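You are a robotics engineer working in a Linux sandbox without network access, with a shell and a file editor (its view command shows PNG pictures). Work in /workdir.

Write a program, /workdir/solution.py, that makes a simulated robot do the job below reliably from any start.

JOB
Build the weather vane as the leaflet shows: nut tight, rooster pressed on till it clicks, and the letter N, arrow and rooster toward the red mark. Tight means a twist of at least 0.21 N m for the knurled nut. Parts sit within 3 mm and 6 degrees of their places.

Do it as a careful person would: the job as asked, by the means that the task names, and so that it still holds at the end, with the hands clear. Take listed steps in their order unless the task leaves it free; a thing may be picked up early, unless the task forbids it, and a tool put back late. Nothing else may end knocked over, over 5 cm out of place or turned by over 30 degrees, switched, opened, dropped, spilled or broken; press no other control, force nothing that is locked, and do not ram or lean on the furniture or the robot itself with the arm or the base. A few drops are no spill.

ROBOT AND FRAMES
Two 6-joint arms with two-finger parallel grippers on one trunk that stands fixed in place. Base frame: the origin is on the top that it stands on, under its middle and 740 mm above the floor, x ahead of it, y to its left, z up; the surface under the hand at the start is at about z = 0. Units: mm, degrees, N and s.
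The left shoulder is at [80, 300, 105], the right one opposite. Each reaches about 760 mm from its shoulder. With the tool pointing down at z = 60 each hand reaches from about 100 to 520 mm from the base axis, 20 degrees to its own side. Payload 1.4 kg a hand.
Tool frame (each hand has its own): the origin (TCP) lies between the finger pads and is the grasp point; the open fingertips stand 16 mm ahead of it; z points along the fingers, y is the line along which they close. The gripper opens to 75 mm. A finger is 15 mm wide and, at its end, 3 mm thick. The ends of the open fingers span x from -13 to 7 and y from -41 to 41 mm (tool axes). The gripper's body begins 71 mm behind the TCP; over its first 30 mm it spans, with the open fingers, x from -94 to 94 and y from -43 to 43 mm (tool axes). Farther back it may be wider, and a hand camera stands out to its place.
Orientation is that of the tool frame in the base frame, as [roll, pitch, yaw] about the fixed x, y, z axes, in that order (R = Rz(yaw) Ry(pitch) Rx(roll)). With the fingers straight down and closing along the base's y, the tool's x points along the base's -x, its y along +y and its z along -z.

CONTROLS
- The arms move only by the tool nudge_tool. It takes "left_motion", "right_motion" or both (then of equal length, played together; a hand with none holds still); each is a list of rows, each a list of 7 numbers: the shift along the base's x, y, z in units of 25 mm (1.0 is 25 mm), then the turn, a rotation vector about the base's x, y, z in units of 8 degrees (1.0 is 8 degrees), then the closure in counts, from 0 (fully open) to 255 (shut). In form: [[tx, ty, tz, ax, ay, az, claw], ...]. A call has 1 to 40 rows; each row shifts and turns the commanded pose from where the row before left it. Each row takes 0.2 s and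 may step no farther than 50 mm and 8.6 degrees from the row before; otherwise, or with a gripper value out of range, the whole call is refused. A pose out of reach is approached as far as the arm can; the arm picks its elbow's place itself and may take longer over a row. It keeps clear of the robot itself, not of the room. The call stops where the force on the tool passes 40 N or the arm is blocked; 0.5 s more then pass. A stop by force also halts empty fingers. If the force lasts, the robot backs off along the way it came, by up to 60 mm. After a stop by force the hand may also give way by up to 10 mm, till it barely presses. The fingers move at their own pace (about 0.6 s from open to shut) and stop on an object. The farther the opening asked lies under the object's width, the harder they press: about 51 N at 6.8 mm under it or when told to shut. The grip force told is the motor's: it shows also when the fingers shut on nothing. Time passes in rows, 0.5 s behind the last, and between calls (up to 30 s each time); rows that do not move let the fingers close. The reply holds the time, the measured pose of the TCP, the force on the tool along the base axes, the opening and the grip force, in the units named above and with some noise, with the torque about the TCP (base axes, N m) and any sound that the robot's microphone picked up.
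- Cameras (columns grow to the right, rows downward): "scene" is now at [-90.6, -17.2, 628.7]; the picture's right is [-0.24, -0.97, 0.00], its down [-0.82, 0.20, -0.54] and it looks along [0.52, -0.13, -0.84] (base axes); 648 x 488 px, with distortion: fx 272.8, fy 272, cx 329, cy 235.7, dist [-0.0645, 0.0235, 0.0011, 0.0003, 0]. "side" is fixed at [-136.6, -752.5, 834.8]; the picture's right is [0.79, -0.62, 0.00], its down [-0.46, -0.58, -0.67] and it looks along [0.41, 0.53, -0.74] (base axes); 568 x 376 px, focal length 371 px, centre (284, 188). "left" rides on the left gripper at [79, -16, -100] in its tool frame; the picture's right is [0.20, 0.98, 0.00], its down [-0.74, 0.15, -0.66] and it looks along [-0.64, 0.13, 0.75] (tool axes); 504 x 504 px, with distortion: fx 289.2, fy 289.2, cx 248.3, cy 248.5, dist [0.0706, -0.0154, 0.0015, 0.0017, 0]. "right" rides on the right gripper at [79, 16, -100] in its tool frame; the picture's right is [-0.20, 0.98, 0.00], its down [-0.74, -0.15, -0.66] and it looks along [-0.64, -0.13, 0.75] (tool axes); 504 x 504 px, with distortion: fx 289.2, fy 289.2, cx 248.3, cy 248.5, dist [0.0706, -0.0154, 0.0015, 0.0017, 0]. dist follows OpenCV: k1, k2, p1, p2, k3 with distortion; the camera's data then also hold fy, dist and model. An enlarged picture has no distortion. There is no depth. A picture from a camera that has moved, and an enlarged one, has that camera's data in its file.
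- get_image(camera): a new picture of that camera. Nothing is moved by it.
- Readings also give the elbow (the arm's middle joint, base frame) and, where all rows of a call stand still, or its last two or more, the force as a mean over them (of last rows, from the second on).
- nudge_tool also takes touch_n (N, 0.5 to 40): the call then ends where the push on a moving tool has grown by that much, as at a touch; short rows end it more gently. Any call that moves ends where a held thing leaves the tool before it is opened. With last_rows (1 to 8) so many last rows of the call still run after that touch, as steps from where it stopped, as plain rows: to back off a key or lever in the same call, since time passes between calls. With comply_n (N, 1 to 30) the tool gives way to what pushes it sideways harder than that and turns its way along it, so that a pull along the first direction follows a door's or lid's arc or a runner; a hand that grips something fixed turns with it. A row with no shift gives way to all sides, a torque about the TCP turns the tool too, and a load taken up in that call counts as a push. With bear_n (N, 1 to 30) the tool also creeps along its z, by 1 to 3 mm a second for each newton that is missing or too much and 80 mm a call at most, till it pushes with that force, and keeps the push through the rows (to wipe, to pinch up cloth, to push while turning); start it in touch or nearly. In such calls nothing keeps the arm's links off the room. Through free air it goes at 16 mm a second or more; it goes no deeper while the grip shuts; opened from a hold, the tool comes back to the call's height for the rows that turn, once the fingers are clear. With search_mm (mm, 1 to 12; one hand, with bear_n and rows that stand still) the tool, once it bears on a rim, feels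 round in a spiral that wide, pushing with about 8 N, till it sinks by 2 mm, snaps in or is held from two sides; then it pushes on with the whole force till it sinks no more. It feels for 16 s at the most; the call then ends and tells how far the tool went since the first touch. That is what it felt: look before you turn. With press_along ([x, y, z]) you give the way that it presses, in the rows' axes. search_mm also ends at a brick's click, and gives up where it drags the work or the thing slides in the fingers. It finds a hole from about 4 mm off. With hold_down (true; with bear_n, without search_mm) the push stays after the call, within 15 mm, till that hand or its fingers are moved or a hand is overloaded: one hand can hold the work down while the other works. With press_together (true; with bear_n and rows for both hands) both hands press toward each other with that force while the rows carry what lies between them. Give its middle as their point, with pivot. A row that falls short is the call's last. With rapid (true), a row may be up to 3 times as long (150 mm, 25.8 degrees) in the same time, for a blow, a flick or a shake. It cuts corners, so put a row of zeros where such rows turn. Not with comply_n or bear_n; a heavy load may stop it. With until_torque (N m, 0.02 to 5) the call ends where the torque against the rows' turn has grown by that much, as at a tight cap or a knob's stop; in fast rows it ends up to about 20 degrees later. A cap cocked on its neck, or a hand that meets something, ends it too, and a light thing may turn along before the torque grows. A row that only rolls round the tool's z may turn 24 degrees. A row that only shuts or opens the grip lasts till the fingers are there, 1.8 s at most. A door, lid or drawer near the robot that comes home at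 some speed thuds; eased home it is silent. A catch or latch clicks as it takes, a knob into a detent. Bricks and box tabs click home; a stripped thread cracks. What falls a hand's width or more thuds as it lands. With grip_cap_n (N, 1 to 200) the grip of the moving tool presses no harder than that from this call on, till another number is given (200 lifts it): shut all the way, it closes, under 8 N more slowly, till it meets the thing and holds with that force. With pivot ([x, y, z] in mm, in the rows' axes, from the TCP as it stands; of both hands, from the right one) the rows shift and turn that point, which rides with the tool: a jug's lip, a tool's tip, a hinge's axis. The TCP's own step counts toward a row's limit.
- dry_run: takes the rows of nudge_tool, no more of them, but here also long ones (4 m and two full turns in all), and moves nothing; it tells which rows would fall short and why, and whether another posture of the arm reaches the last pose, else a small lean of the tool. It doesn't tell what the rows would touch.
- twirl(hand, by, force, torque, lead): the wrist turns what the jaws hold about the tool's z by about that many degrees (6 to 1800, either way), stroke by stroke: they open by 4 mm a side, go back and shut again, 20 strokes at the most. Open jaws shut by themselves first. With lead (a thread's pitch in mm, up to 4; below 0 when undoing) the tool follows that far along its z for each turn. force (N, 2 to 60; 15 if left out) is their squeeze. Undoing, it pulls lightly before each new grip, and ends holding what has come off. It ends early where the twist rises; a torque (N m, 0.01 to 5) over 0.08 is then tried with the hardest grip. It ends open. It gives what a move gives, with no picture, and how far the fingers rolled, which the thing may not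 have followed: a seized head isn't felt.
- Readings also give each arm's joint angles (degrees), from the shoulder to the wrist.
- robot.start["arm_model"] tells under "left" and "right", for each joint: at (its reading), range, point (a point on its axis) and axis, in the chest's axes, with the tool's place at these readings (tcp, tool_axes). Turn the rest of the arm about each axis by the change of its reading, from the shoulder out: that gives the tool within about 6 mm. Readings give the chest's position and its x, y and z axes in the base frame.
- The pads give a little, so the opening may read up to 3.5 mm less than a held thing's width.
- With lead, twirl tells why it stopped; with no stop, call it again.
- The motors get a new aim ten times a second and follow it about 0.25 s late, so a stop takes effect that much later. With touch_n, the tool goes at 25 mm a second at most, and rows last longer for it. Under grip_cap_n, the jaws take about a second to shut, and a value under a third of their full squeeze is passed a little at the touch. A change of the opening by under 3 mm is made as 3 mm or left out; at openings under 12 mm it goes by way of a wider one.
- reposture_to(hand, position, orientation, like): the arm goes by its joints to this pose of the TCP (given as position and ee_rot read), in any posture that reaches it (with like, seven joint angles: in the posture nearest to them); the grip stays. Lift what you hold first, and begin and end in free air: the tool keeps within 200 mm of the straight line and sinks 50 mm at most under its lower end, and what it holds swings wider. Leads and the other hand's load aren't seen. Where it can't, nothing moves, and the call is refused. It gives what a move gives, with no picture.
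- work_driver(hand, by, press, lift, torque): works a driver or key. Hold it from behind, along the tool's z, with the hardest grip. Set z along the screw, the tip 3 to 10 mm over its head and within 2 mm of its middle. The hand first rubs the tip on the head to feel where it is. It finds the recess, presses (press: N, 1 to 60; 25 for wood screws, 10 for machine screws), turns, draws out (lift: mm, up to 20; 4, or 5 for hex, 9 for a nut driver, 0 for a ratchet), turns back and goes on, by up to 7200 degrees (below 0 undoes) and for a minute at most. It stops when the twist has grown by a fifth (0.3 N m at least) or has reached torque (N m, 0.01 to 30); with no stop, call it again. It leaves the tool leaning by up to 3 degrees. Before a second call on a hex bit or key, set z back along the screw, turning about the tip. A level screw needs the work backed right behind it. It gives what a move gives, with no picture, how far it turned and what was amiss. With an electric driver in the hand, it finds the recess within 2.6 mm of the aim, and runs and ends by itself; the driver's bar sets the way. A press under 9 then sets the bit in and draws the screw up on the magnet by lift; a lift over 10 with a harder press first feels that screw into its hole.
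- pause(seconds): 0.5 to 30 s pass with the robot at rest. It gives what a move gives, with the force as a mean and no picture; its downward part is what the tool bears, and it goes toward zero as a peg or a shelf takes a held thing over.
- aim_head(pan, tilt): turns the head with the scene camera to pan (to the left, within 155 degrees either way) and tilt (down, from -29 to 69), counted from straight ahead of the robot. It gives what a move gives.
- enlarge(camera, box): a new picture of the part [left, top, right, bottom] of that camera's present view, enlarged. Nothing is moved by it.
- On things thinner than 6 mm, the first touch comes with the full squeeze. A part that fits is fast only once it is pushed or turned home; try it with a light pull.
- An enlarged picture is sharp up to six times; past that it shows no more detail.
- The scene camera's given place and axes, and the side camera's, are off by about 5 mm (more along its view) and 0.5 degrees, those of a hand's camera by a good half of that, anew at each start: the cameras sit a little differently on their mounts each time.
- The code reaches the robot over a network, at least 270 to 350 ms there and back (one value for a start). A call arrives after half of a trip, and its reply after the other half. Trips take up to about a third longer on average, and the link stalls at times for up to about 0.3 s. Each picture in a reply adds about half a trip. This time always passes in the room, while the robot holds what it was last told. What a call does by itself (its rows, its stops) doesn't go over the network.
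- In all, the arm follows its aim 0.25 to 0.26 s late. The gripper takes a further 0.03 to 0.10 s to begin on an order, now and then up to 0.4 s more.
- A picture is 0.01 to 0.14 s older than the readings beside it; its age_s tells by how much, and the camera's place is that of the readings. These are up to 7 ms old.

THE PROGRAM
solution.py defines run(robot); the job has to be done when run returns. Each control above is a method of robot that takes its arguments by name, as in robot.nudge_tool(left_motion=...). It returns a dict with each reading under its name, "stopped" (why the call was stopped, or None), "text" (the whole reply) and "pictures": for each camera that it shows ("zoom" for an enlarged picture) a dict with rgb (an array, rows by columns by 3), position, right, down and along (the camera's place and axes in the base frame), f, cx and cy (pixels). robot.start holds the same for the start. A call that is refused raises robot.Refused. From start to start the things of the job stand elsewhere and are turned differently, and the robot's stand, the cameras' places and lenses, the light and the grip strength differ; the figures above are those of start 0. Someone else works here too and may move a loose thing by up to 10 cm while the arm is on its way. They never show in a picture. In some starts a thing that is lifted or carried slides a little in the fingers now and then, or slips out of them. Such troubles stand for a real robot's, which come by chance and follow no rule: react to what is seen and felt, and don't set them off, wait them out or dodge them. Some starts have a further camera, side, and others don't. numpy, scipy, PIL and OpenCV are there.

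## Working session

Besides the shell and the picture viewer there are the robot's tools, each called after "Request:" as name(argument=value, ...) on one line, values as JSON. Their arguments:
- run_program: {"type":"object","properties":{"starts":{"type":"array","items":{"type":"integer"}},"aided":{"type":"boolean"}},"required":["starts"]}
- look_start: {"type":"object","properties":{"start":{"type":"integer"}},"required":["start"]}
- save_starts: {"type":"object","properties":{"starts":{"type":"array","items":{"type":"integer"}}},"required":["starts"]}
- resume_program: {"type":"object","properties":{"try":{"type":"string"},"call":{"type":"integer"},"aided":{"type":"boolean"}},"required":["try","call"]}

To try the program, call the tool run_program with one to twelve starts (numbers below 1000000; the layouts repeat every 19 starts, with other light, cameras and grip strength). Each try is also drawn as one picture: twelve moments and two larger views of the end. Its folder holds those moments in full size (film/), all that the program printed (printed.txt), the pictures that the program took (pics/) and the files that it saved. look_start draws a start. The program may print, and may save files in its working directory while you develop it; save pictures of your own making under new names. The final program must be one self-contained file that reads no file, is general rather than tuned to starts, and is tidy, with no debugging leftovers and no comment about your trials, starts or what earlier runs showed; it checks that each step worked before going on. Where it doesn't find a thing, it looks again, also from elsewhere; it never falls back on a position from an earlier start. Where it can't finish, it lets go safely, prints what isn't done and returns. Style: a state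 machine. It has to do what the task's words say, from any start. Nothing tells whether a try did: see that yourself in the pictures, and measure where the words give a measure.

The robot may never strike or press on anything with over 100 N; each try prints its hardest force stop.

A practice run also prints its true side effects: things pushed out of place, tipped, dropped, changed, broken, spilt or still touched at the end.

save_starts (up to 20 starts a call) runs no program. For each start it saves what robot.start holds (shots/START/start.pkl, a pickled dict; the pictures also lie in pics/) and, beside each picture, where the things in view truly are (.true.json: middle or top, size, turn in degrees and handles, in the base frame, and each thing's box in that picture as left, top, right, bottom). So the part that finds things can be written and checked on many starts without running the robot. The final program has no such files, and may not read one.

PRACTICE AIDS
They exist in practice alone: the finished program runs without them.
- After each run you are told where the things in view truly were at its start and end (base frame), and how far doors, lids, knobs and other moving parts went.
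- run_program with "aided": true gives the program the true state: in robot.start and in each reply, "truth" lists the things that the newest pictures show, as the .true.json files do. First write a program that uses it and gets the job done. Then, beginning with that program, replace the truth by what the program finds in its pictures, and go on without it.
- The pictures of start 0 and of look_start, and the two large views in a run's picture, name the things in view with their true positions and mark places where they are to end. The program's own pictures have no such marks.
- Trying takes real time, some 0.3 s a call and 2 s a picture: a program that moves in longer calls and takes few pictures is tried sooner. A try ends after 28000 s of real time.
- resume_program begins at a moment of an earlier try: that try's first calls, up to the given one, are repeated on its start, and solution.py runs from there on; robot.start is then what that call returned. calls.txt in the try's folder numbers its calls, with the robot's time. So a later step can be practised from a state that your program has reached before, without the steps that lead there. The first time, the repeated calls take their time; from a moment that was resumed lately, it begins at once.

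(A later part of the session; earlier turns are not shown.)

Request:
run_program(starts=[114,115,116,117,118,119,120,121])

```text
start 114: the program ran to its end; ended at 1369 s after 678 calls; force stops 0; side effects: none; picture: runs/043_start114/film.png
truly, at the start (base frame, mm): vane mast middle [314.0, 95.0, 115.0], turned -99.0 degrees; spacer sleeve middle [161.0, 5.0, 13.0], turned 146.0 degrees; large copper ball middle [164.0, -115.0, 25.0], turned 89.0 degrees; compass cross middle [379.0, -433.0, 12.0], turned -101.0 degrees; north letter middle [242.0, 217.0, 41.0], turned -99.0 degrees; east letter middle [224.0, 99.0, 41.0], turned -99.0 degrees; south letter middle [251.0, 276.0, 41.0], turned -99.0 degrees; west letter middle [233.0, 158.0, 41.0], turned -99.0 degrees; small copper ball middle [157.0, -261.0, 16.0], turned 141.0 degrees; vane arrow middle [534.0, 23.0, 23.0], turned 82.0 degrees; knurled nut middle [52.0, -500.0, 7.0], turned 145.0 degrees; copper rooster middle [335.0, 232.0, 70.0], turned -99.0 degrees; arrow stand middle [450.0, 170.0, 16.0], turned -90.0 degrees; letter holder middle [282.0, 181.0, 22.0], turned -99.0 degrees; weather vane leaflet middle [632.0, -455.0, 133.0], turned -96.0 degrees; porch watering can middle [690.0, 300.0, 151.0], turned -85.0 degrees
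truly, at the end (base frame, mm): vane mast middle [340.0, -100.0, 128.0], turned -177.0 degrees; spacer sleeve middle [340.0, -100.0, 73.0], turned 110.0 degrees; large copper ball middle [340.0, -100.0, 111.0], turned 102.0 degrees; compass cross middle [340.0, -100.0, 148.0], turned -90.0 degrees; north letter middle [340.0, -185.0, 169.0], turned -91.0 degrees; east letter middle [255.0, -99.0, 169.0], turned 0.0 degrees; south letter middle [340.0, -15.0, 169.0], turned -90.0 degrees; west letter middle [425.0, -100.0, 169.0], turned 180.0 degrees; small copper ball middle [340.0, -100.0, 176.0], turned -141.0 degrees; vane arrow middle [341.0, -106.0, 229.0], turned -89.0 degrees; knurled nut middle [340.0, -100.0, 199.0], turned -63.0 degrees; copper rooster middle [340.0, -91.0, 296.0], turned -89.0 degrees; letter holder middle [282.0, 181.0, 22.0], turned -99.0 degrees; weather vane leaflet middle [632.0, -455.0, 133.0], turned -96.0 degrees

start 115: the program ran to its end; ended at 1196 s after 596 calls; force stops 0; side effects: none; picture: runs/043_start115/film.png
truly, at the start (base frame, mm): vane mast middle [368.0, 27.0, 115.0], turned -89.0 degrees; spacer sleeve middle [454.0, -526.0, 13.0], turned 82.0 degrees; large copper ball middle [286.0, -545.0, 25.0], turned -94.0 degrees; compass cross middle [388.0, -345.0, 12.0], turned 13.0 degrees; north letter middle [276.0, 136.0, 41.0], turned -89.0 degrees; east letter middle [278.0, 16.0, 41.0], turned -89.0 degrees; south letter middle [276.0, 196.0, 41.0], turned -89.0 degrees; west letter middle [277.0, 76.0, 41.0], turned -89.0 degrees; small copper ball middle [175.0, -184.0, 16.0], turned -115.0 degrees; vane arrow middle [174.0, 195.0, 23.0], turned -77.0 degrees; knurled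 nut middle [165.0, -302.0, 7.0], turned -73.0 degrees; copper rooster middle [366.0, 166.0, 70.0], turned -89.0 degrees; arrow stand middle [450.0, 120.0, 16.0], turned -90.0 degrees; letter holder middle [322.0, 106.0, 22.0], turned -89.0 degrees; weather vane leaflet middle [634.0, -453.0, 133.0], turned -93.0 degrees; porch watering can middle [690.0, 250.0, 151.0], turned -85.0 degrees
truly, at the end (base frame, mm): vane mast middle [340.0, -150.0, 128.0], turned 179.0 degrees; spacer sleeve middle [340.0, -149.0, 73.0], turned 135.0 degrees; large copper ball middle [340.0, -150.0, 111.0], turned -5.0 degrees; compass cross middle [340.0, -150.0, 148.0], turned 0.0 degrees; north letter middle [340.0, -235.0, 169.0], turned -90.0 degrees; east letter middle [255.0, -150.0, 169.0], turned 0.0 degrees; south letter middle [340.0, -65.0, 169.0], turned -90.0 degrees; west letter middle [425.0, -150.0, 169.0], turned -180.0 degrees; small copper ball middle [340.0, -150.0, 176.0], turned -69.0 degrees; vane arrow middle [341.0, -156.0, 229.0], turned -89.0 degrees; knurled nut middle [340.0, -150.0, 199.0], turned -93.0 degrees; copper rooster middle [341.0, -141.0, 296.0], turned -89.0 degrees; weather vane leaflet middle [634.0, -453.0, 133.0], turned -93.0 degrees

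start 116: the program ran to its end; ended at 1402 s after 628 calls; force stops 0; side effects: none; picture: runs/043_start116/film.png
truly, at the start (base frame, mm): vane mast middle [355.0, 221.0, 115.0], turned -100.0 degrees; spacer sleeve middle [550.0, 65.0, 13.0], turned -175.0 degrees; large copper ball middle [116.0, -426.0, 25.0], turned 173.0 degrees; compass cross middle [353.0, -260.0, 12.0], turned -10.0 degrees; north letter middle [285.0, 345.0, 41.0], turned -100.0 degrees; east letter middle [264.0, 226.0, 41.0], turned -100.0 degrees; south letter middle [295.0, 404.0, 41.0], turned -100.0 degrees; west letter middle [275.0, 285.0, 41.0], turned -100.0 degrees; small copper ball middle [537.0, -60.0, 16.0], turned 86.0 degrees; vane arrow middle [548.0, 236.0, 24.0], turned -122.0 degrees; knurled nut middle [455.0, -481.0, 7.0], turned 153.0 degrees; copper rooster middle [378.0, 358.0, 70.0], turned -100.0 degrees; letter holder middle [324.0, 307.0, 22.0], turned -100.0 degrees; arrow stand middle [527.0, 189.0, 16.0], turned -105.0 degrees; weather vane leaflet middle [667.0, -368.0, 133.0], turned -92.0 degrees; porch watering can middle [740.0, 400.0, 151.0], turned -85.0 degrees
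truly, at the end (base frame, mm): vane mast middle [390.0, 0.0, 128.0], turned -180.0 degrees; spacer sleeve middle [390.0, 0.0, 73.0], turned 178.0 degrees; large copper ball middle [390.0, 0.0, 111.0], turned -100.0 degrees; compass cross middle [390.0, 1.0, 148.0], turned 0.0 degrees; north letter middle [389.0, -85.0, 169.0], turned -90.0 degrees; east letter middle [305.0, 1.0, 169.0], turned 0.0 degrees; south letter middle [390.0, 85.0, 169.0], turned -90.0 degrees; west letter middle [475.0, 0.0, 169.0], turned -180.0 degrees; small copper ball middle [389.0, 0.0, 176.0], turned 102.0 degrees; vane arrow middle [548.0, 236.0, 24.0], turned -121.0 degrees; knurled nut middle [390.0, 0.0, 199.0], turned -150.0 degrees; copper rooster middle [378.0, 359.0, 70.0], turned -100.0 degrees; arrow stand middle [527.0, 189.0, 16.0], turned -105.0 degrees; letter holder middle [324.0, 308.0, 22.0], turned -100.0 degrees; porch watering can middle [740.0, 400.0, 151.0], turned -85.0 degrees
shove: the left arm stopped: at the end of its reach
shove: the left arm stopped: at the end of its reach
shove: the left arm stopped: at the end of its reach
shove: the left arm stopped: at the end of its reach
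shove: the left arm stopped: at the end of its reach
shove: the left arm stopped: at the end of its reach
shove: the left arm stopped: at the end of its reach
Not done: arrow, rooster
finish: the left arm stopped: at the end of its reach

start 117: the program ran to its end; ended at 1297 s after 579 calls; force stops 0; side effects: none; picture: runs/043_start117/film.png
truly, at the start (base frame, mm): vane mast middle [279.0, 31.0, 115.0], turned -41.0 degrees; spacer sleeve middle [210.0, -169.0, 13.0], turned -178.0 degrees; large copper ball middle [688.0, -493.0, 25.0], turned -100.0 degrees; compass cross middle [571.0, -286.0, 12.0], turned 120.0 degrees; north letter middle [137.0, 35.0, 41.0], turned -41.0 degrees; east letter middle [228.0, -43.0, 41.0], turned -41.0 degrees; south letter middle [92.0, 74.0, 41.0], turned -41.0 degrees; west letter middle [182.0, -4.0, 41.0], turned -41.0 degrees; small copper ball middle [304.0, -348.0, 16.0], turned -85.0 degrees; vane arrow middle [457.0, 29.0, 23.0], turned -145.0 degrees; knurled nut middle [393.0, -574.0, 7.0], turned 8.0 degrees; copper rooster middle [174.0, 122.0, 70.0], turned -41.0 degrees; porch watering can middle [382.0, 382.0, 151.0], turned -40.0 degrees; arrow stand middle [304.0, 120.0, 16.0], turned -45.0 degrees; letter holder middle [189.0, 49.0, 22.0], turned -41.0 degrees; weather vane leaflet middle [828.0, -169.0, 133.0], turned -38.0 degrees
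truly, at the end (base frame, mm): vane mast middle [417.0, -148.0, 128.0], turned -45.0 degrees; spacer sleeve middle [417.0, -148.0, 73.0], turned 117.0 degrees; large copper ball middle [417.0, -149.0, 111.0], turned -70.0 degrees; compass cross middle [417.0, -149.0, 148.0], turned 134.0 degrees; north letter middle [476.0, -209.0, 169.0], turned -46.0 degrees; east letter middle [356.0, -208.0, 169.0], turned 44.0 degrees; south letter middle [358.0, -88.0, 169.0], turned -46.0 degrees; west letter middle [478.0, -89.0, 169.0], turned -136.0 degrees; small copper ball middle [417.0, -149.0, 176.0], turned -25.0 degrees; vane arrow middle [422.0, -153.0, 229.0], turned -45.0 degrees; knurled nut middle [417.0, -148.0, 199.0], turned 66.0 degrees; copper rooster middle [411.0, -141.0, 296.0], turned -45.0 degrees; porch watering can middle [382.0, 382.0, 151.0], turned -40.0 degrees
pick: the nut is not where it was

start 118: the program ran to its end; ended at 1321 s after 675 calls; force stops 0; side effects: none; picture: runs/043_start118/film.png
truly, at the start (base frame, mm): vane mast middle [311.0, -141.0, 115.0], turned -57.0 degrees; spacer sleeve middle [220.0, -764.0, 13.0], turned 177.0 degrees; large copper ball middle [260.0, -405.0, 25.0], turned 5.0 degrees; compass cross middle [370.0, -603.0, 12.0], turned 11.0 degrees; north letter middle [176.0, -97.0, 41.0], turned -57.0 degrees; east letter middle [241.0, -198.0, 41.0], turned -57.0 degrees; south letter middle [144.0, -47.0, 41.0], turned -57.0 degrees; west letter middle [209.0, -147.0, 41.0], turned -57.0 degrees; small copper ball middle [107.0, -512.0, 16.0], turned -86.0 degrees; vane arrow middle [508.0, -182.0, 23.0], turned -115.0 degrees; knurled nut middle [330.0, -807.0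, 7.0], turned -126.0 degrees; copper rooster middle [236.0, -24.0, 70.0], turned -57.0 degrees; arrow stand middle [441.0, -51.0, 16.0], turned -78.0 degrees; letter holder middle [230.0, -98.0, 22.0], turned -57.0 degrees; porch watering can middle [740.0, 100.0, 151.0], turned -85.0 degrees; weather vane leaflet middle [718.0, -591.0, 133.0], turned -86.0 degrees
truly, at the end (base frame, mm): vane mast middle [390.0, -300.0, 128.0], turned -89.0 degrees; spacer sleeve middle [389.0, -300.0, 73.0], turned -100.0 degrees; large copper ball middle [389.0, -300.0, 111.0], turned 72.0 degrees; compass cross middle [390.0, -300.0, 148.0], turned 90.0 degrees; north letter middle [389.0, -385.0, 169.0], turned -90.0 degrees; east letter middle [305.0, -299.0, 169.0], turned 0.0 degrees; south letter middle [391.0, -215.0, 169.0], turned -90.0 degrees; west letter middle [475.0, -301.0, 169.0], turned 180.0 degrees; small copper ball middle [390.0, -301.0, 176.0], turned 18.0 degrees; vane arrow middle [390.0, -307.0, 229.0], turned -89.0 degrees; knurled nut middle [390.0, -300.0, 199.0], turned -93.0 degrees; copper rooster middle [390.0, -291.0, 296.0], turned -89.0 degrees

start 119: the program ran to its end; ended at 1719 s after 811 calls; force stops 0; side effects: none; picture: runs/043_start119/film.png
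truly, at the start (base frame, mm): vane mast middle [331.0, -62.0, 115.0], turned -98.0 degrees; spacer sleeve middle [227.0, -223.0, 13.0], turned -88.0 degrees; large copper ball middle [186.0, -587.0, 25.0], turned 31.0 degrees; compass cross middle [360.0, -498.0, 12.0], turned 100.0 degrees; north letter middle [258.0, 60.0, 41.0], turned -98.0 degrees; east letter middle [240.0, -59.0, 41.0], turned -98.0 degrees; south letter middle [266.0, 119.0, 41.0], turned -98.0 degrees; west letter middle [249.0, 1.0, 41.0], turned -98.0 degrees; small copper ball middle [275.0, -680.0, 16.0], turned -79.0 degrees; vane arrow middle [535.0, 59.0, 23.0], turned -91.0 degrees; knurled nut middle [43.0, -445.0, 7.0], turned -15.0 degrees; copper rooster middle [351.0, 76.0, 70.0], turned -98.0 degrees; arrow stand middle [450.0, 20.0, 16.0], turned -90.0 degrees; weather vane leaflet middle [668.0, -461.0, 133.0], turned -86.0 degrees; letter holder middle [298.0, 24.0, 22.0], turned -98.0 degrees; porch watering can middle [690.0, 150.0, 151.0], turned -85.0 degrees
truly, at the end (base frame, mm): vane mast middle [340.0, -250.0, 128.0], turned -180.0 degrees; spacer sleeve middle [340.0, -249.0, 73.0], turned -145.0 degrees; large copper ball middle [340.0, -250.0, 111.0], turned 113.0 degrees; compass cross middle [340.0, -250.0, 148.0], turned 89.0 degrees; north letter middle [339.0, -335.0, 169.0], turned -91.0 degrees; east letter middle [255.0, -249.0, 169.0], turned -1.0 degrees; south letter middle [341.0, -165.0, 169.0], turned -91.0 degrees; west letter middle [425.0, -251.0, 169.0], turned 179.0 degrees; small copper ball middle [340.0, -250.0, 176.0], turned -2.0 degrees; vane arrow middle [341.0, -257.0, 229.0], turned -89.0 degrees; knurled nut middle [340.0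, -250.0, 199.0], turned 160.0 degrees; copper rooster middle [340.0, -241.0, 296.0], turned -89.0 degrees
pick: the S is not where it was
pick: the nut is not where it was

start 120: the program ran to its end; ended at 1291 s after 669 calls; force stops 0; side effects: none; picture: runs/043_start120/film.png
truly, at the start (base frame, mm): vane mast middle [327.0, 29.0, 115.0], turned -73.0 degrees; spacer sleeve middle [181.0, -587.0, 13.0], turned -16.0 degrees; large copper ball middle [127.0, -672.0, 25.0], turned 161.0 degrees; compass cross middle [345.0, -443.0, 12.0], turned 166.0 degrees; north letter middle [209.0, 109.0, 41.0], turned -73.0 degrees; east letter middle [244.0, -6.0, 41.0], turned -73.0 degrees; south letter middle [192.0, 166.0, 41.0], turned -73.0 degrees; west letter middle [226.0, 52.0, 41.0], turned -73.0 degrees; small copper ball middle [274.0, -151.0, 16.0], turned 102.0 degrees; vane arrow middle [584.0, 95.0, 23.0], turned -81.0 degrees; knurled nut middle [262.0, -287.0, 7.0], turned 178.0 degrees; copper rooster middle [287.0, 163.0, 70.0], turned -73.0 degrees; letter holder middle [261.0, 93.0, 22.0], turned -73.0 degrees; arrow stand middle [500.0, 70.0, 16.0], turned -90.0 degrees; weather vane leaflet middle [629.0, -530.0, 133.0], turned -100.0 degrees; porch watering can middle [740.0, 200.0, 151.0], turned -85.0 degrees
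truly, at the end (base frame, mm): vane mast middle [390.0, -200.0, 128.0], turned -89.0 degrees; spacer sleeve middle [391.0, -200.0, 73.0], turned 78.0 degrees; large copper ball middle [389.0, -200.0, 111.0], turned -103.0 degrees; compass cross middle [390.0, -200.0, 148.0], turned 180.0 degrees; north letter middle [389.0, -285.0, 169.0], turned -90.0 degrees; east letter middle [305.0, -200.0, 169.0], turned 0.0 degrees; south letter middle [390.0, -115.0, 169.0], turned -90.0 degrees; west letter middle [475.0, -200.0, 169.0], turned 180.0 degrees; small copper ball middle [390.0, -200.0, 176.0], turned 149.0 degrees; vane arrow middle [390.0, -207.0, 229.0], turned -92.0 degrees; knurled nut middle [390.0, -200.0, 199.0], turned -156.0 degrees; copper rooster middle [391.0, -191.0, 296.0], turned -92.0 degrees; weather vane leaflet middle [629.0, -530.0, 133.0], turned -100.0 degrees

start 121: the program ran to its end; ended at 1410 s after 680 calls; force stops 0; side effects: none; picture: runs/043_start121/film.png
truly, at the start (base frame, mm): vane mast middle [268.0, 372.0, 115.0], turned -101.0 degrees; spacer sleeve middle [247.0, 175.0, 13.0], turned 52.0 degrees; large copper ball middle [140.0, 139.0, 25.0], turned -111.0 degrees; compass cross middle [361.0, -42.0, 12.0], turned -90.0 degrees; north letter middle [200.0, 497.0, 41.0], turned -101.0 degrees; east letter middle [178.0, 379.0, 41.0], turned -101.0 degrees; south letter middle [211.0, 556.0, 41.0], turned -101.0 degrees; west letter middle [189.0, 438.0, 41.0], turned -101.0 degrees; small copper ball middle [241.0, 97.0, 16.0], turned 46.0 degrees; vane arrow middle [490.0, 387.0, 23.0], turned -80.0 degrees; knurled nut middle [191.0, -235.0, 7.0], turned 118.0 degrees; copper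 rooster middle [294.0, 509.0, 70.0], turned -101.0 degrees; letter holder middle [239.0, 459.0, 22.0], turned -101.0 degrees; weather vane leaflet middle [606.0, -110.0, 133.0], turned -93.0 degrees; arrow stand middle [424.0, 503.0, 16.0], turned -71.0 degrees
truly, at the end (base frame, mm): vane mast middle [390.0, 200.0, 128.0], turned -89.0 degrees; spacer sleeve middle [389.0, 200.0, 73.0], turned 109.0 degrees; large copper ball middle [389.0, 200.0, 111.0], turned -118.0 degrees; compass cross middle [390.0, 200.0, 148.0], turned 0.0 degrees; north letter middle [390.0, 115.0, 169.0], turned -90.0 degrees; east letter middle [305.0, 200.0, 169.0], turned 0.0 degrees; south letter middle [389.0, 285.0, 169.0], turned -90.0 degrees; west letter middle [475.0, 201.0, 169.0], turned -180.0 degrees; small copper ball middle [390.0, 200.0, 176.0], turned 72.0 degrees; vane arrow middle [391.0, 194.0, 229.0], turned -89.0 degrees; knurled nut middle [390.0, 200.0, 199.0], turned 159.0 degrees; copper rooster middle [390.0, 209.0, 296.0], turned -89.0 degrees; letter holder middle [239.0, 459.0, 22.0], turned -101.0 degrees; arrow stand middle [424.0, 503.0, 16.0], turned -71.0 degrees
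pick: the cross is not where it was
```

```bash
cd /workdir; ls runs/043_start116 runs/043_start116/film; tail -60 runs/043_start116/calls.txt | cut -c1-200
```

```text
runs/043_start116:
calls.txt
film
film.png
pics
printed.txt
solution.py

runs/043_start116/film:
00_0s.png
01_33s.png
02_71s.png
03_114s.png
04_189s.png
05_336s.png
06_465s.png
07_610s.png
08_757s.png
09_936s.png
10_1160s.png
11_1402s.png
569 1200.8 s nudge_tool
570 1202.8 s nudge_tool
571 1204.1 s nudge_tool
572 1205.5 s aim_head
573 1205.8 s enlarge
574 1207.0 s enlarge
575 1209.1 s nudge_tool
576 1210.2 s nudge_tool
577 1211.9 s nudge_tool
578 1213.3 s nudge_tool
579 1214.6 s nudge_tool
580 1216.0 s aim_head
581 1216.5 s enlarge
582 1217.7 s enlarge
583 1220.6 s nudge_tool
584 1234.5 s nudge_tool
585 1238.6 s nudge_tool
586 1241.9 s nudge_tool
587 1244.1 s nudge_tool
588 1247.8 s nudge_tool
589 1248.2 s enlarge
590 1252.3 s nudge_tool
591 1254.2 s nudge_tool
592 1256.1 s nudge_tool
593 1258.2 s nudge_tool
594 1260.7 s nudge_tool
595 1261.2 s get_image
596 1264.3 s nudge_tool
597 1267.8 s nudge_tool
598 1268.1 s get_image
599 1270.4 s nudge_tool
600 1270.8 s enlarge
601 1274.2 s nudge_tool
602 1274.6 s enlarge
603 1290.7 s nudge_tool
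604 1291.0 s enlarge
605 1312.7 s enlarge
606 1325.7 s nudge_tool
607 1328.4 s nudge_tool
608 1329.5 s nudge_tool
609 1330.5 s nudge_tool
610 1339.6 s nudge_tool
611 1340.8 s nudge_tool
612 1342.0 s nudge_tool
613 1351.0 s nudge_tool
614 1352.1 s nudge_tool
615 1353.2 s nudge_tool
616 1364.7 s nudge_tool
617 1365.7 s nudge_tool
618 1366.8 s nudge_tool
619 1374.6 s nudge_tool
620 1375.7 s nudge_tool
621 1376.8 s nudge_tool
622 1386.4 s nudge_tool
623 1387.5 s nudge_tool
624 1388.5 s nudge_tool
625 1397.3 s nudge_tool
626 1398.4 s nudge_tool
627 1399.5 s nudge_tool
628 1401.3 s nudge_tool
```

View /workdir/runs/043_start116/film.png

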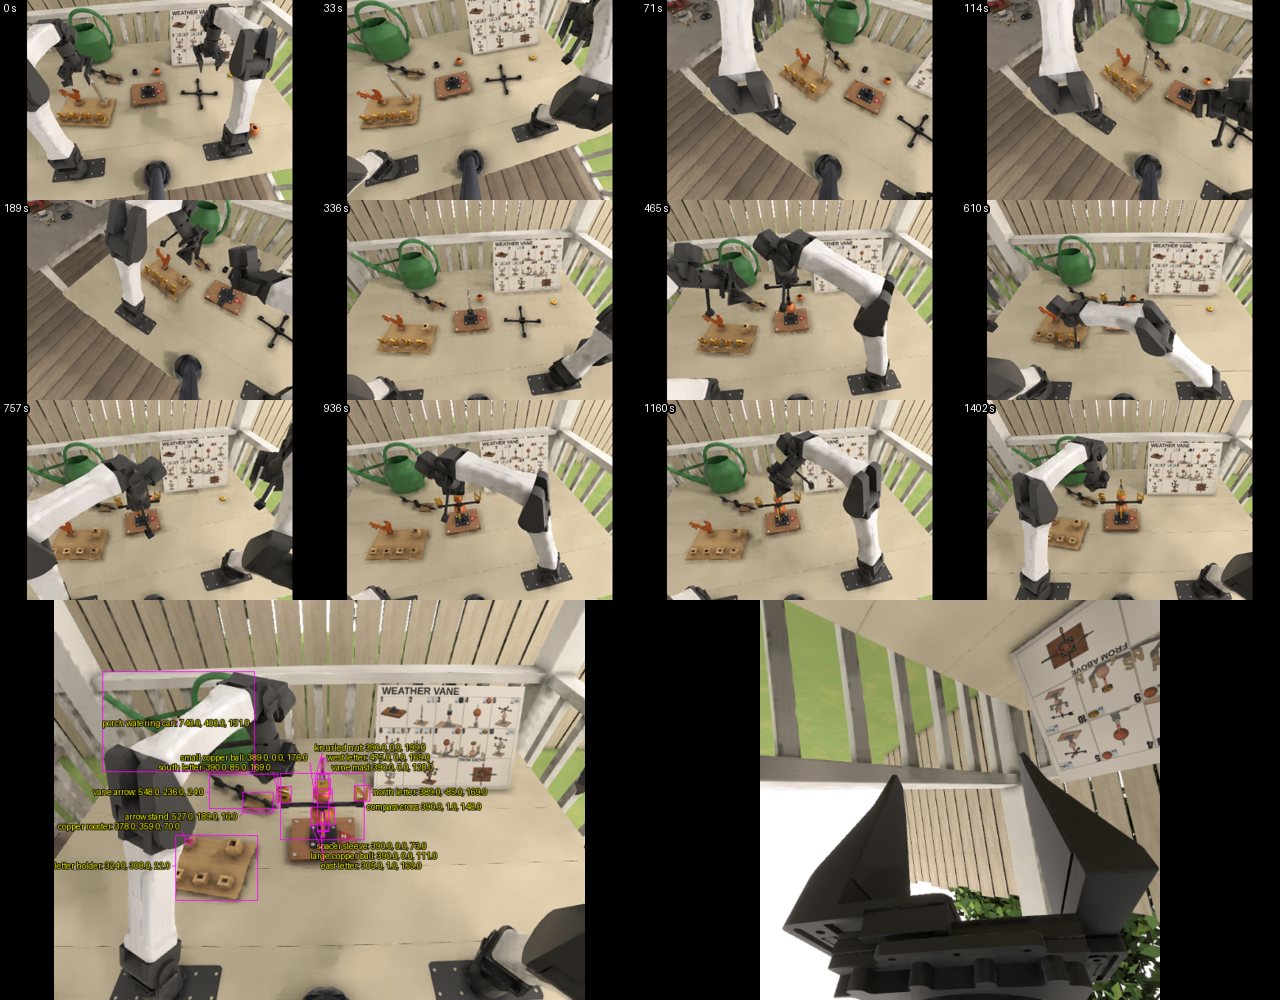

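```bash
cd /workdir && ls && ls runs | tail -20 && wc -l src/*.py && du -sh /workdir
```

```text
dev
kl.sh
last.sh
mont.py
pics
runs
sh.sh
shots
solution.py
src
src_bak6
src_bak7
src_bak8
start0
v
041_start101
041_start106
041_start108
041_start109
041_start110
041_start111
041_start112
041_start113
042_start103
042_start108
042_start109
042_start113
043_start114
043_start115
043_start116
043_start117
043_start118
043_start119
043_start120
043_start121
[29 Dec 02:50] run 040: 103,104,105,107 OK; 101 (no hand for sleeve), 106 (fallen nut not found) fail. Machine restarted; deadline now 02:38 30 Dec
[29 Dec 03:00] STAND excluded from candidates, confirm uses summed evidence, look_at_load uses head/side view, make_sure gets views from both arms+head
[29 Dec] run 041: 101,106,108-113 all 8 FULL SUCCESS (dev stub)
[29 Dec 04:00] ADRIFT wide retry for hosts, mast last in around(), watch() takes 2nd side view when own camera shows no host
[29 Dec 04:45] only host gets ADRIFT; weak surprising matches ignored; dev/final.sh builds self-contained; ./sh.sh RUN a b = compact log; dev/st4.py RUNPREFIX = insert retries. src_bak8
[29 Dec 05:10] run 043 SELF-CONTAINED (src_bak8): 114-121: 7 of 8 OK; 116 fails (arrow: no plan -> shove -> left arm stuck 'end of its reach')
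    18 src/s00_head.py
   168 src/s10_geom.py
   239 src/s20_shape.py
   128 src/s25_parts.py
   230 src/s30_vision.py
   131 src/s32_detect.py
   226 src/s35_belief.py
   151 src/s40_plan.py
   207 src/s50_rig.py
   440 src/s55_grips.py
   158 src/s58_search.py
   171 src/s59_hunt.py
   237 src/s60_skills.py
   220 src/s65_turn.py
   256 src/s70_job.py
  2980 total
4.8G	/workdir
```

```bash
cd /workdir && cat src/s50_rig.py
```

```text
# ---------------------------------------------------------------- moving and looking

PLAY = {"base": 0, "holder": (0.8, 0.8, 0, 0, 0, 0.4), "mast": (0.25, 0.25, 0.1, 0.6, 0.6, 1),
        "cross": (0.3, 0.3, 0.2, 0.8, 0.8, 1.5), "arrow": (0.3, 0.3, 0.2, 0.8, 0.8, 2)}
ADRIFT = np.array([3, 3, 3, 0.8, 0.8, 1.5])  # how far from where it is expected even a thing that cannot be moved may show
LOW_THINGS = 40  # travel stays above whatever may lie unseen on the table


def claw_for(gap):
    return int(np.clip(round(255 * (1 - gap / 75)), 0, 255))


def eased(poses, mm, degrees):
    """Poses along a densely given path, one to a row, beginning and ending slowly."""
    steps = np.array([difference(b, a) for a, b in zip(poses, poses[1:])])
    along = np.r_[0, np.cumsum(np.maximum(norm(steps[:, :3]) / mm, norm(steps[:, 3:]) / degrees) + 1e-9)]
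    count = 1
    while (speeds := np.minimum(np.minimum(np.arange(count) + 1, count - np.arange(count)) / 3, 1)).sum() < along[-1]:
        count += 1
    places = np.interp(np.cumsum(speeds) / speeds.sum() * along[-1], along, np.arange(len(poses)))
    return [moved(poses[k], steps[k] * (place - k)) for place, k in zip(places, np.minimum(places.astype(int), len(steps) - 1))]


class Rig:
    """The robot together with all that is believed about it and about the things around it."""

    def __init__(self, robot):
        self.robot, self.belief, self.clicked = robot, Belief(), False
        self.things = {name: Thing(self.belief, name) for name in SHAPES}
        self.arms = {hand: Arm(self.belief, hand, robot.start) for hand in HANDS}
        self.cameras = {name: Camera(self.belief, name, robot.start["pictures"][name], self.arms.get(name))
                        for name in ("scene", *HANDS)}
        self.fence, self.random = Fence(), np.random.default_rng(0)
        for arm in self.arms.values():
            self.fence.admit(SHOULDER[arm.hand])
            self.fence.admit(arm.read[:3, 3])

    def other(self, arm):
        return self.arms[HANDS[arm.hand == "right"]]

    def note(self, reply):
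        for arm in self.arms.values():
            arm.update(reply)
        self.clicked |= "snap" in reply["text"]
        return reply

    # Moves. Poses are true poses of the tool unless they are called readings.

    def play(self, arm, readings, **options):
        """Leads the arm's aim through these readings, one to a row; the reply of the last call is returned."""
        steps = [difference(b, a) for a, b in zip([arm.aim] + readings, readings)]
        rows = [[float(value) for value in (*step[:3] / 25, *step[3:] / 8, arm.claw)] for step in steps]
        for first in range(0, len(rows), 40):
            reply = self.note(self.robot.nudge_tool(**{arm.hand + "_motion": rows[first:first + 40]}, **options))
            stopped = reply["stopped"] or "out of reach" in reply["text"] and "at the end of its reach"
            arm.aim = arm.read if stopped else readings[:first + 40][-1]
            if arm.load and not arm.holding():
                raise Trouble(f"the {arm.load.name} slipped out of the fingers")
            if stopped and (options or not reply["stopped"] and norm(difference(readings[-1], arm.read)) < 8):
                break
            if stopped:
                raise Trouble(f"the {arm.hand} arm stopped: {stopped}")
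        return reply

    def push(self, arm, *poses, mm=15, degrees=5, **options):
        """Moves the aim straight from pose to pose, whether or not the soft arm can follow."""
        return self.play(arm, eased([arm.aim] + [arm.reading_for(where) for where in poses], mm, degrees), **options)

    def glide(self, arm, *poses, **options):
        """Moves a tool that is in free air straight from pose to pose, making up for what it trails its aim."""
        arm.aim = arm.read
        return self.push(arm, *poses, **options)

    def relax(self, arm):
        """Takes back what the aim has been pushed beyond the tool."""
        self.play(arm, eased([arm.aim, arm.read], 8, 3))

    def settle(self, arm, where, mm=1.0, tries=4):
        """Corrects for sag and friction until the tool rests at the pose."""
        wound = np.zeros(6)
        for _ in range(tries):
            off = difference(arm.reading_for(where), arm.read)
            if norm(off[:3]) < mm and norm(off[3:]) < 0.7 * mm:
                break
            if "out of reach" in self.glide(arm, where)["text"] and norm(difference(where, arm.pose())[:3]) > 2.5:
                raise Trouble(f"the {arm.hand} arm does not reach")
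            wound += difference(arm.aim, arm.read)
            if norm(wound[:3]) > 10:
                arm.aim = moved(arm.read, wound)
                raise Trouble(f"something is in the way of the {arm.hand} hand")

    def solids(self, *without):
        return [solid for thing in self.things.values() if thing not in without for solid in thing.solids()] + [self.fence]

    def space(self, arm, gap=None, postures=()):
        """The room for this arm's travel, with what it holds; the other arm is going to take the postures."""
        load = as_balls(carry(arm.load.relative(), arm.load.shape.hull(10)), 3) if arm.load else np.zeros((0, 4))
        return Space(arm.hand, round(arm.gap if gap is None else gap), self.solids(arm.load),
                     [self.other(arm).true_joints(), *postures], load, LOW_THINGS)

    def travel(self, arm, where, gap=None, stop_short=False):
        """Takes the tool clear of everything to a pose, or only to the start of the last, straight stretch.

        The fingers take the new gap only after the hand has backed out into the open.
        """
        space, speed = self.space(arm, gap), (42, 8) if not arm.load else (15, 4) if arm.load.shape.round else (28, 6)
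        out, before = self.space(arm).way_out(arm.pose(), space), space.way_out(where, space)
        ends = backward(arm.hand, np.array([out, before]))
        way = space.route(*ends, 22) or space.route(*ends, 12)
        if way is None:
            raise Trouble(f"there is no clear way for the {arm.hand} arm")
        if norm(difference(out, arm.pose())) > 3:
            self.glide(arm, out, mm=20)
        corners, readings = [arm.joints] + [arm.joints_for(forward(arm.hand, joints)) for joints in way], []
        for a, b in zip(corners, corners[1:]):
            postures = np.linspace(a, b, int(np.abs(b - a).max() / 3) + 2)
            readings += eased([forward(arm.hand, joints) for joints in postures], *speed)
        if not stop_short:
            readings += eased([readings[-1], arm.reading_for(where)], 20, 5)
        arm.aim, arm.claw = arm.read, arm.claw if gap is None else claw_for(gap)
        self.play(arm, readings)

    def grip(self, arm, gap, **options):
        arm.claw = claw_for(gap)
        return self.play(arm, [arm.aim], **options)

    # Looks.

    def picture(self, camera, points=None, margin=10):
        """A new picture, enlarged around the points if there are any."""
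        if points is None:
            view = View(self.robot.get_image(camera=camera.name)["pictures"][camera.name])
        else:
            view = View(self.robot.enlarge(camera=camera.name, box=camera.box(points, margin))["pictures"]["zoom"])
        if camera.arm:
            camera.arm.set_read(view.given @ inverse(camera.mount))
        else:
            camera.mount = view.given
        for arm in self.arms.values():
            if arm is camera.arm or arm.load:
                arm.refresh()
        return view

    def faces(self, *without):
        """All that can hide a thing from a camera."""
        return np.vstack([arm.faces() for arm in self.arms.values() if arm not in without]
                         + [carry(thing.pose(), thing.shape.faces) for thing in self.things.values()
                            if thing not in without and thing.known() and thing.name not in ("can", "leaflet")])

    def in_view(self, camera, thing):
        """Whether a good part of a thing should show in a camera's picture."""
        eye, pixels = inverse(camera.pose()), camera.pixels(thing.points())
        inside = ((pixels > 10) & (pixels < camera.size - 10)).all(1)
        return (inside & ~hidden(carry(eye, thing.points()), carry(eye, self.faces(thing)))).mean() > 0.4

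    def match(self, camera, view, thing, doubt=0):
        """Lays a thing on a picture, allowing that it has moved by the doubt (mm and degrees, in its parent's axes)."""
        expected, covariance = self.belief.expect(lambda: inverse(camera.pose()) @ thing.pose())
        covariance += model_noise(expected)
        eye = inverse(camera.pose())
        root = np.kron(np.eye(2), (eye @ thing.parent.pose() if thing.parent else eye)[:3, :3]) * doubt
        match = Match(view, thing.shape, expected, covariance + root @ root.T, carry(eye, self.faces(thing)))
        match.surprise = match.distance(covariance)
        return match

    def observe(self, camera, view, thing, doubt=None, least=0.55):
        """Learns a thing's pose from a picture, where it is expected or else within the doubt; tells whether it was seen.

        A thing that cannot have moved is believed to be off its place only if it shows plainly there.
        """
        match, movable, widened = self.match(camera, view, thing), doubt is not None and doubt is not ADRIFT, False
        if doubt is not None and match.count and (match.found < 0.8 or match.surprise > 4):
            wider = self.match(camera, view, thing, doubt)
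            gain = wider.found * min(wider.count / match.count / 0.85, 1) - match.found
            if gain > (-0.01 if match.surprise > 4 else max(0.08, 16 / match.count)) and (movable or wider.plain()):
                match, widened = wider, True
        thing.evidence += (match.credit() - 0.5) * match.count
        if match.credit() < (0.63 if isinstance(thing.parent, Arm) else least) or match.count < 25:
            return False
        if widened and movable:
            self.belief.loosen(thing.name, doubt, thing.anchor[:3, :3].T)
        elif match.surprise > 3.5:
            if not (movable or match.plain()):
                return False
            times = min(match.surprise / 3.5, 2)
            self.belief.loosen((camera.name, "drift" if camera.arm else "mount"), np.multiply(Arm.DRIFT, times))
            self.unsettle(thing, times)
        self.belief.learn(lambda: inverse(camera.pose()) @ thing.pose(), match.pose, match.information, match.pull,
                          model_noise(match.pose))
        return True

    def unsettle(self, thing, times=1):
        """A thing has been touched: it, and all that bears it, may have shifted within its play."""
        for bearer in thing.bearers():
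            self.belief.loosen(bearer.name, np.multiply(PLAY.get(bearer.name, (0.3, 0.3, 0.2, 0.7, 0.7, 1)), times))

    def calibrate_camera(self, arm):
        """Finds how a hand's camera sits on its mount from the fingers in its picture."""
        camera, fingers = self.cameras[arm.hand], finger_shape(arm.gap)
        view = self.picture(camera, carry(arm.pose(), fingers.hull()), 12)
        match = Match(view, fingers, *self.belief.expect(lambda: inverse(camera.seat())), np.zeros((0, 3, 3)))
        if match.found > 0.5:
            self.belief.learn(lambda: inverse(camera.seat()), match.pose, match.information, match.pull,
                              np.diag(np.square([0.2, 0.6, 0.8, 0.5, 0.5, 0.3])))
        return match.found > 0.5
```

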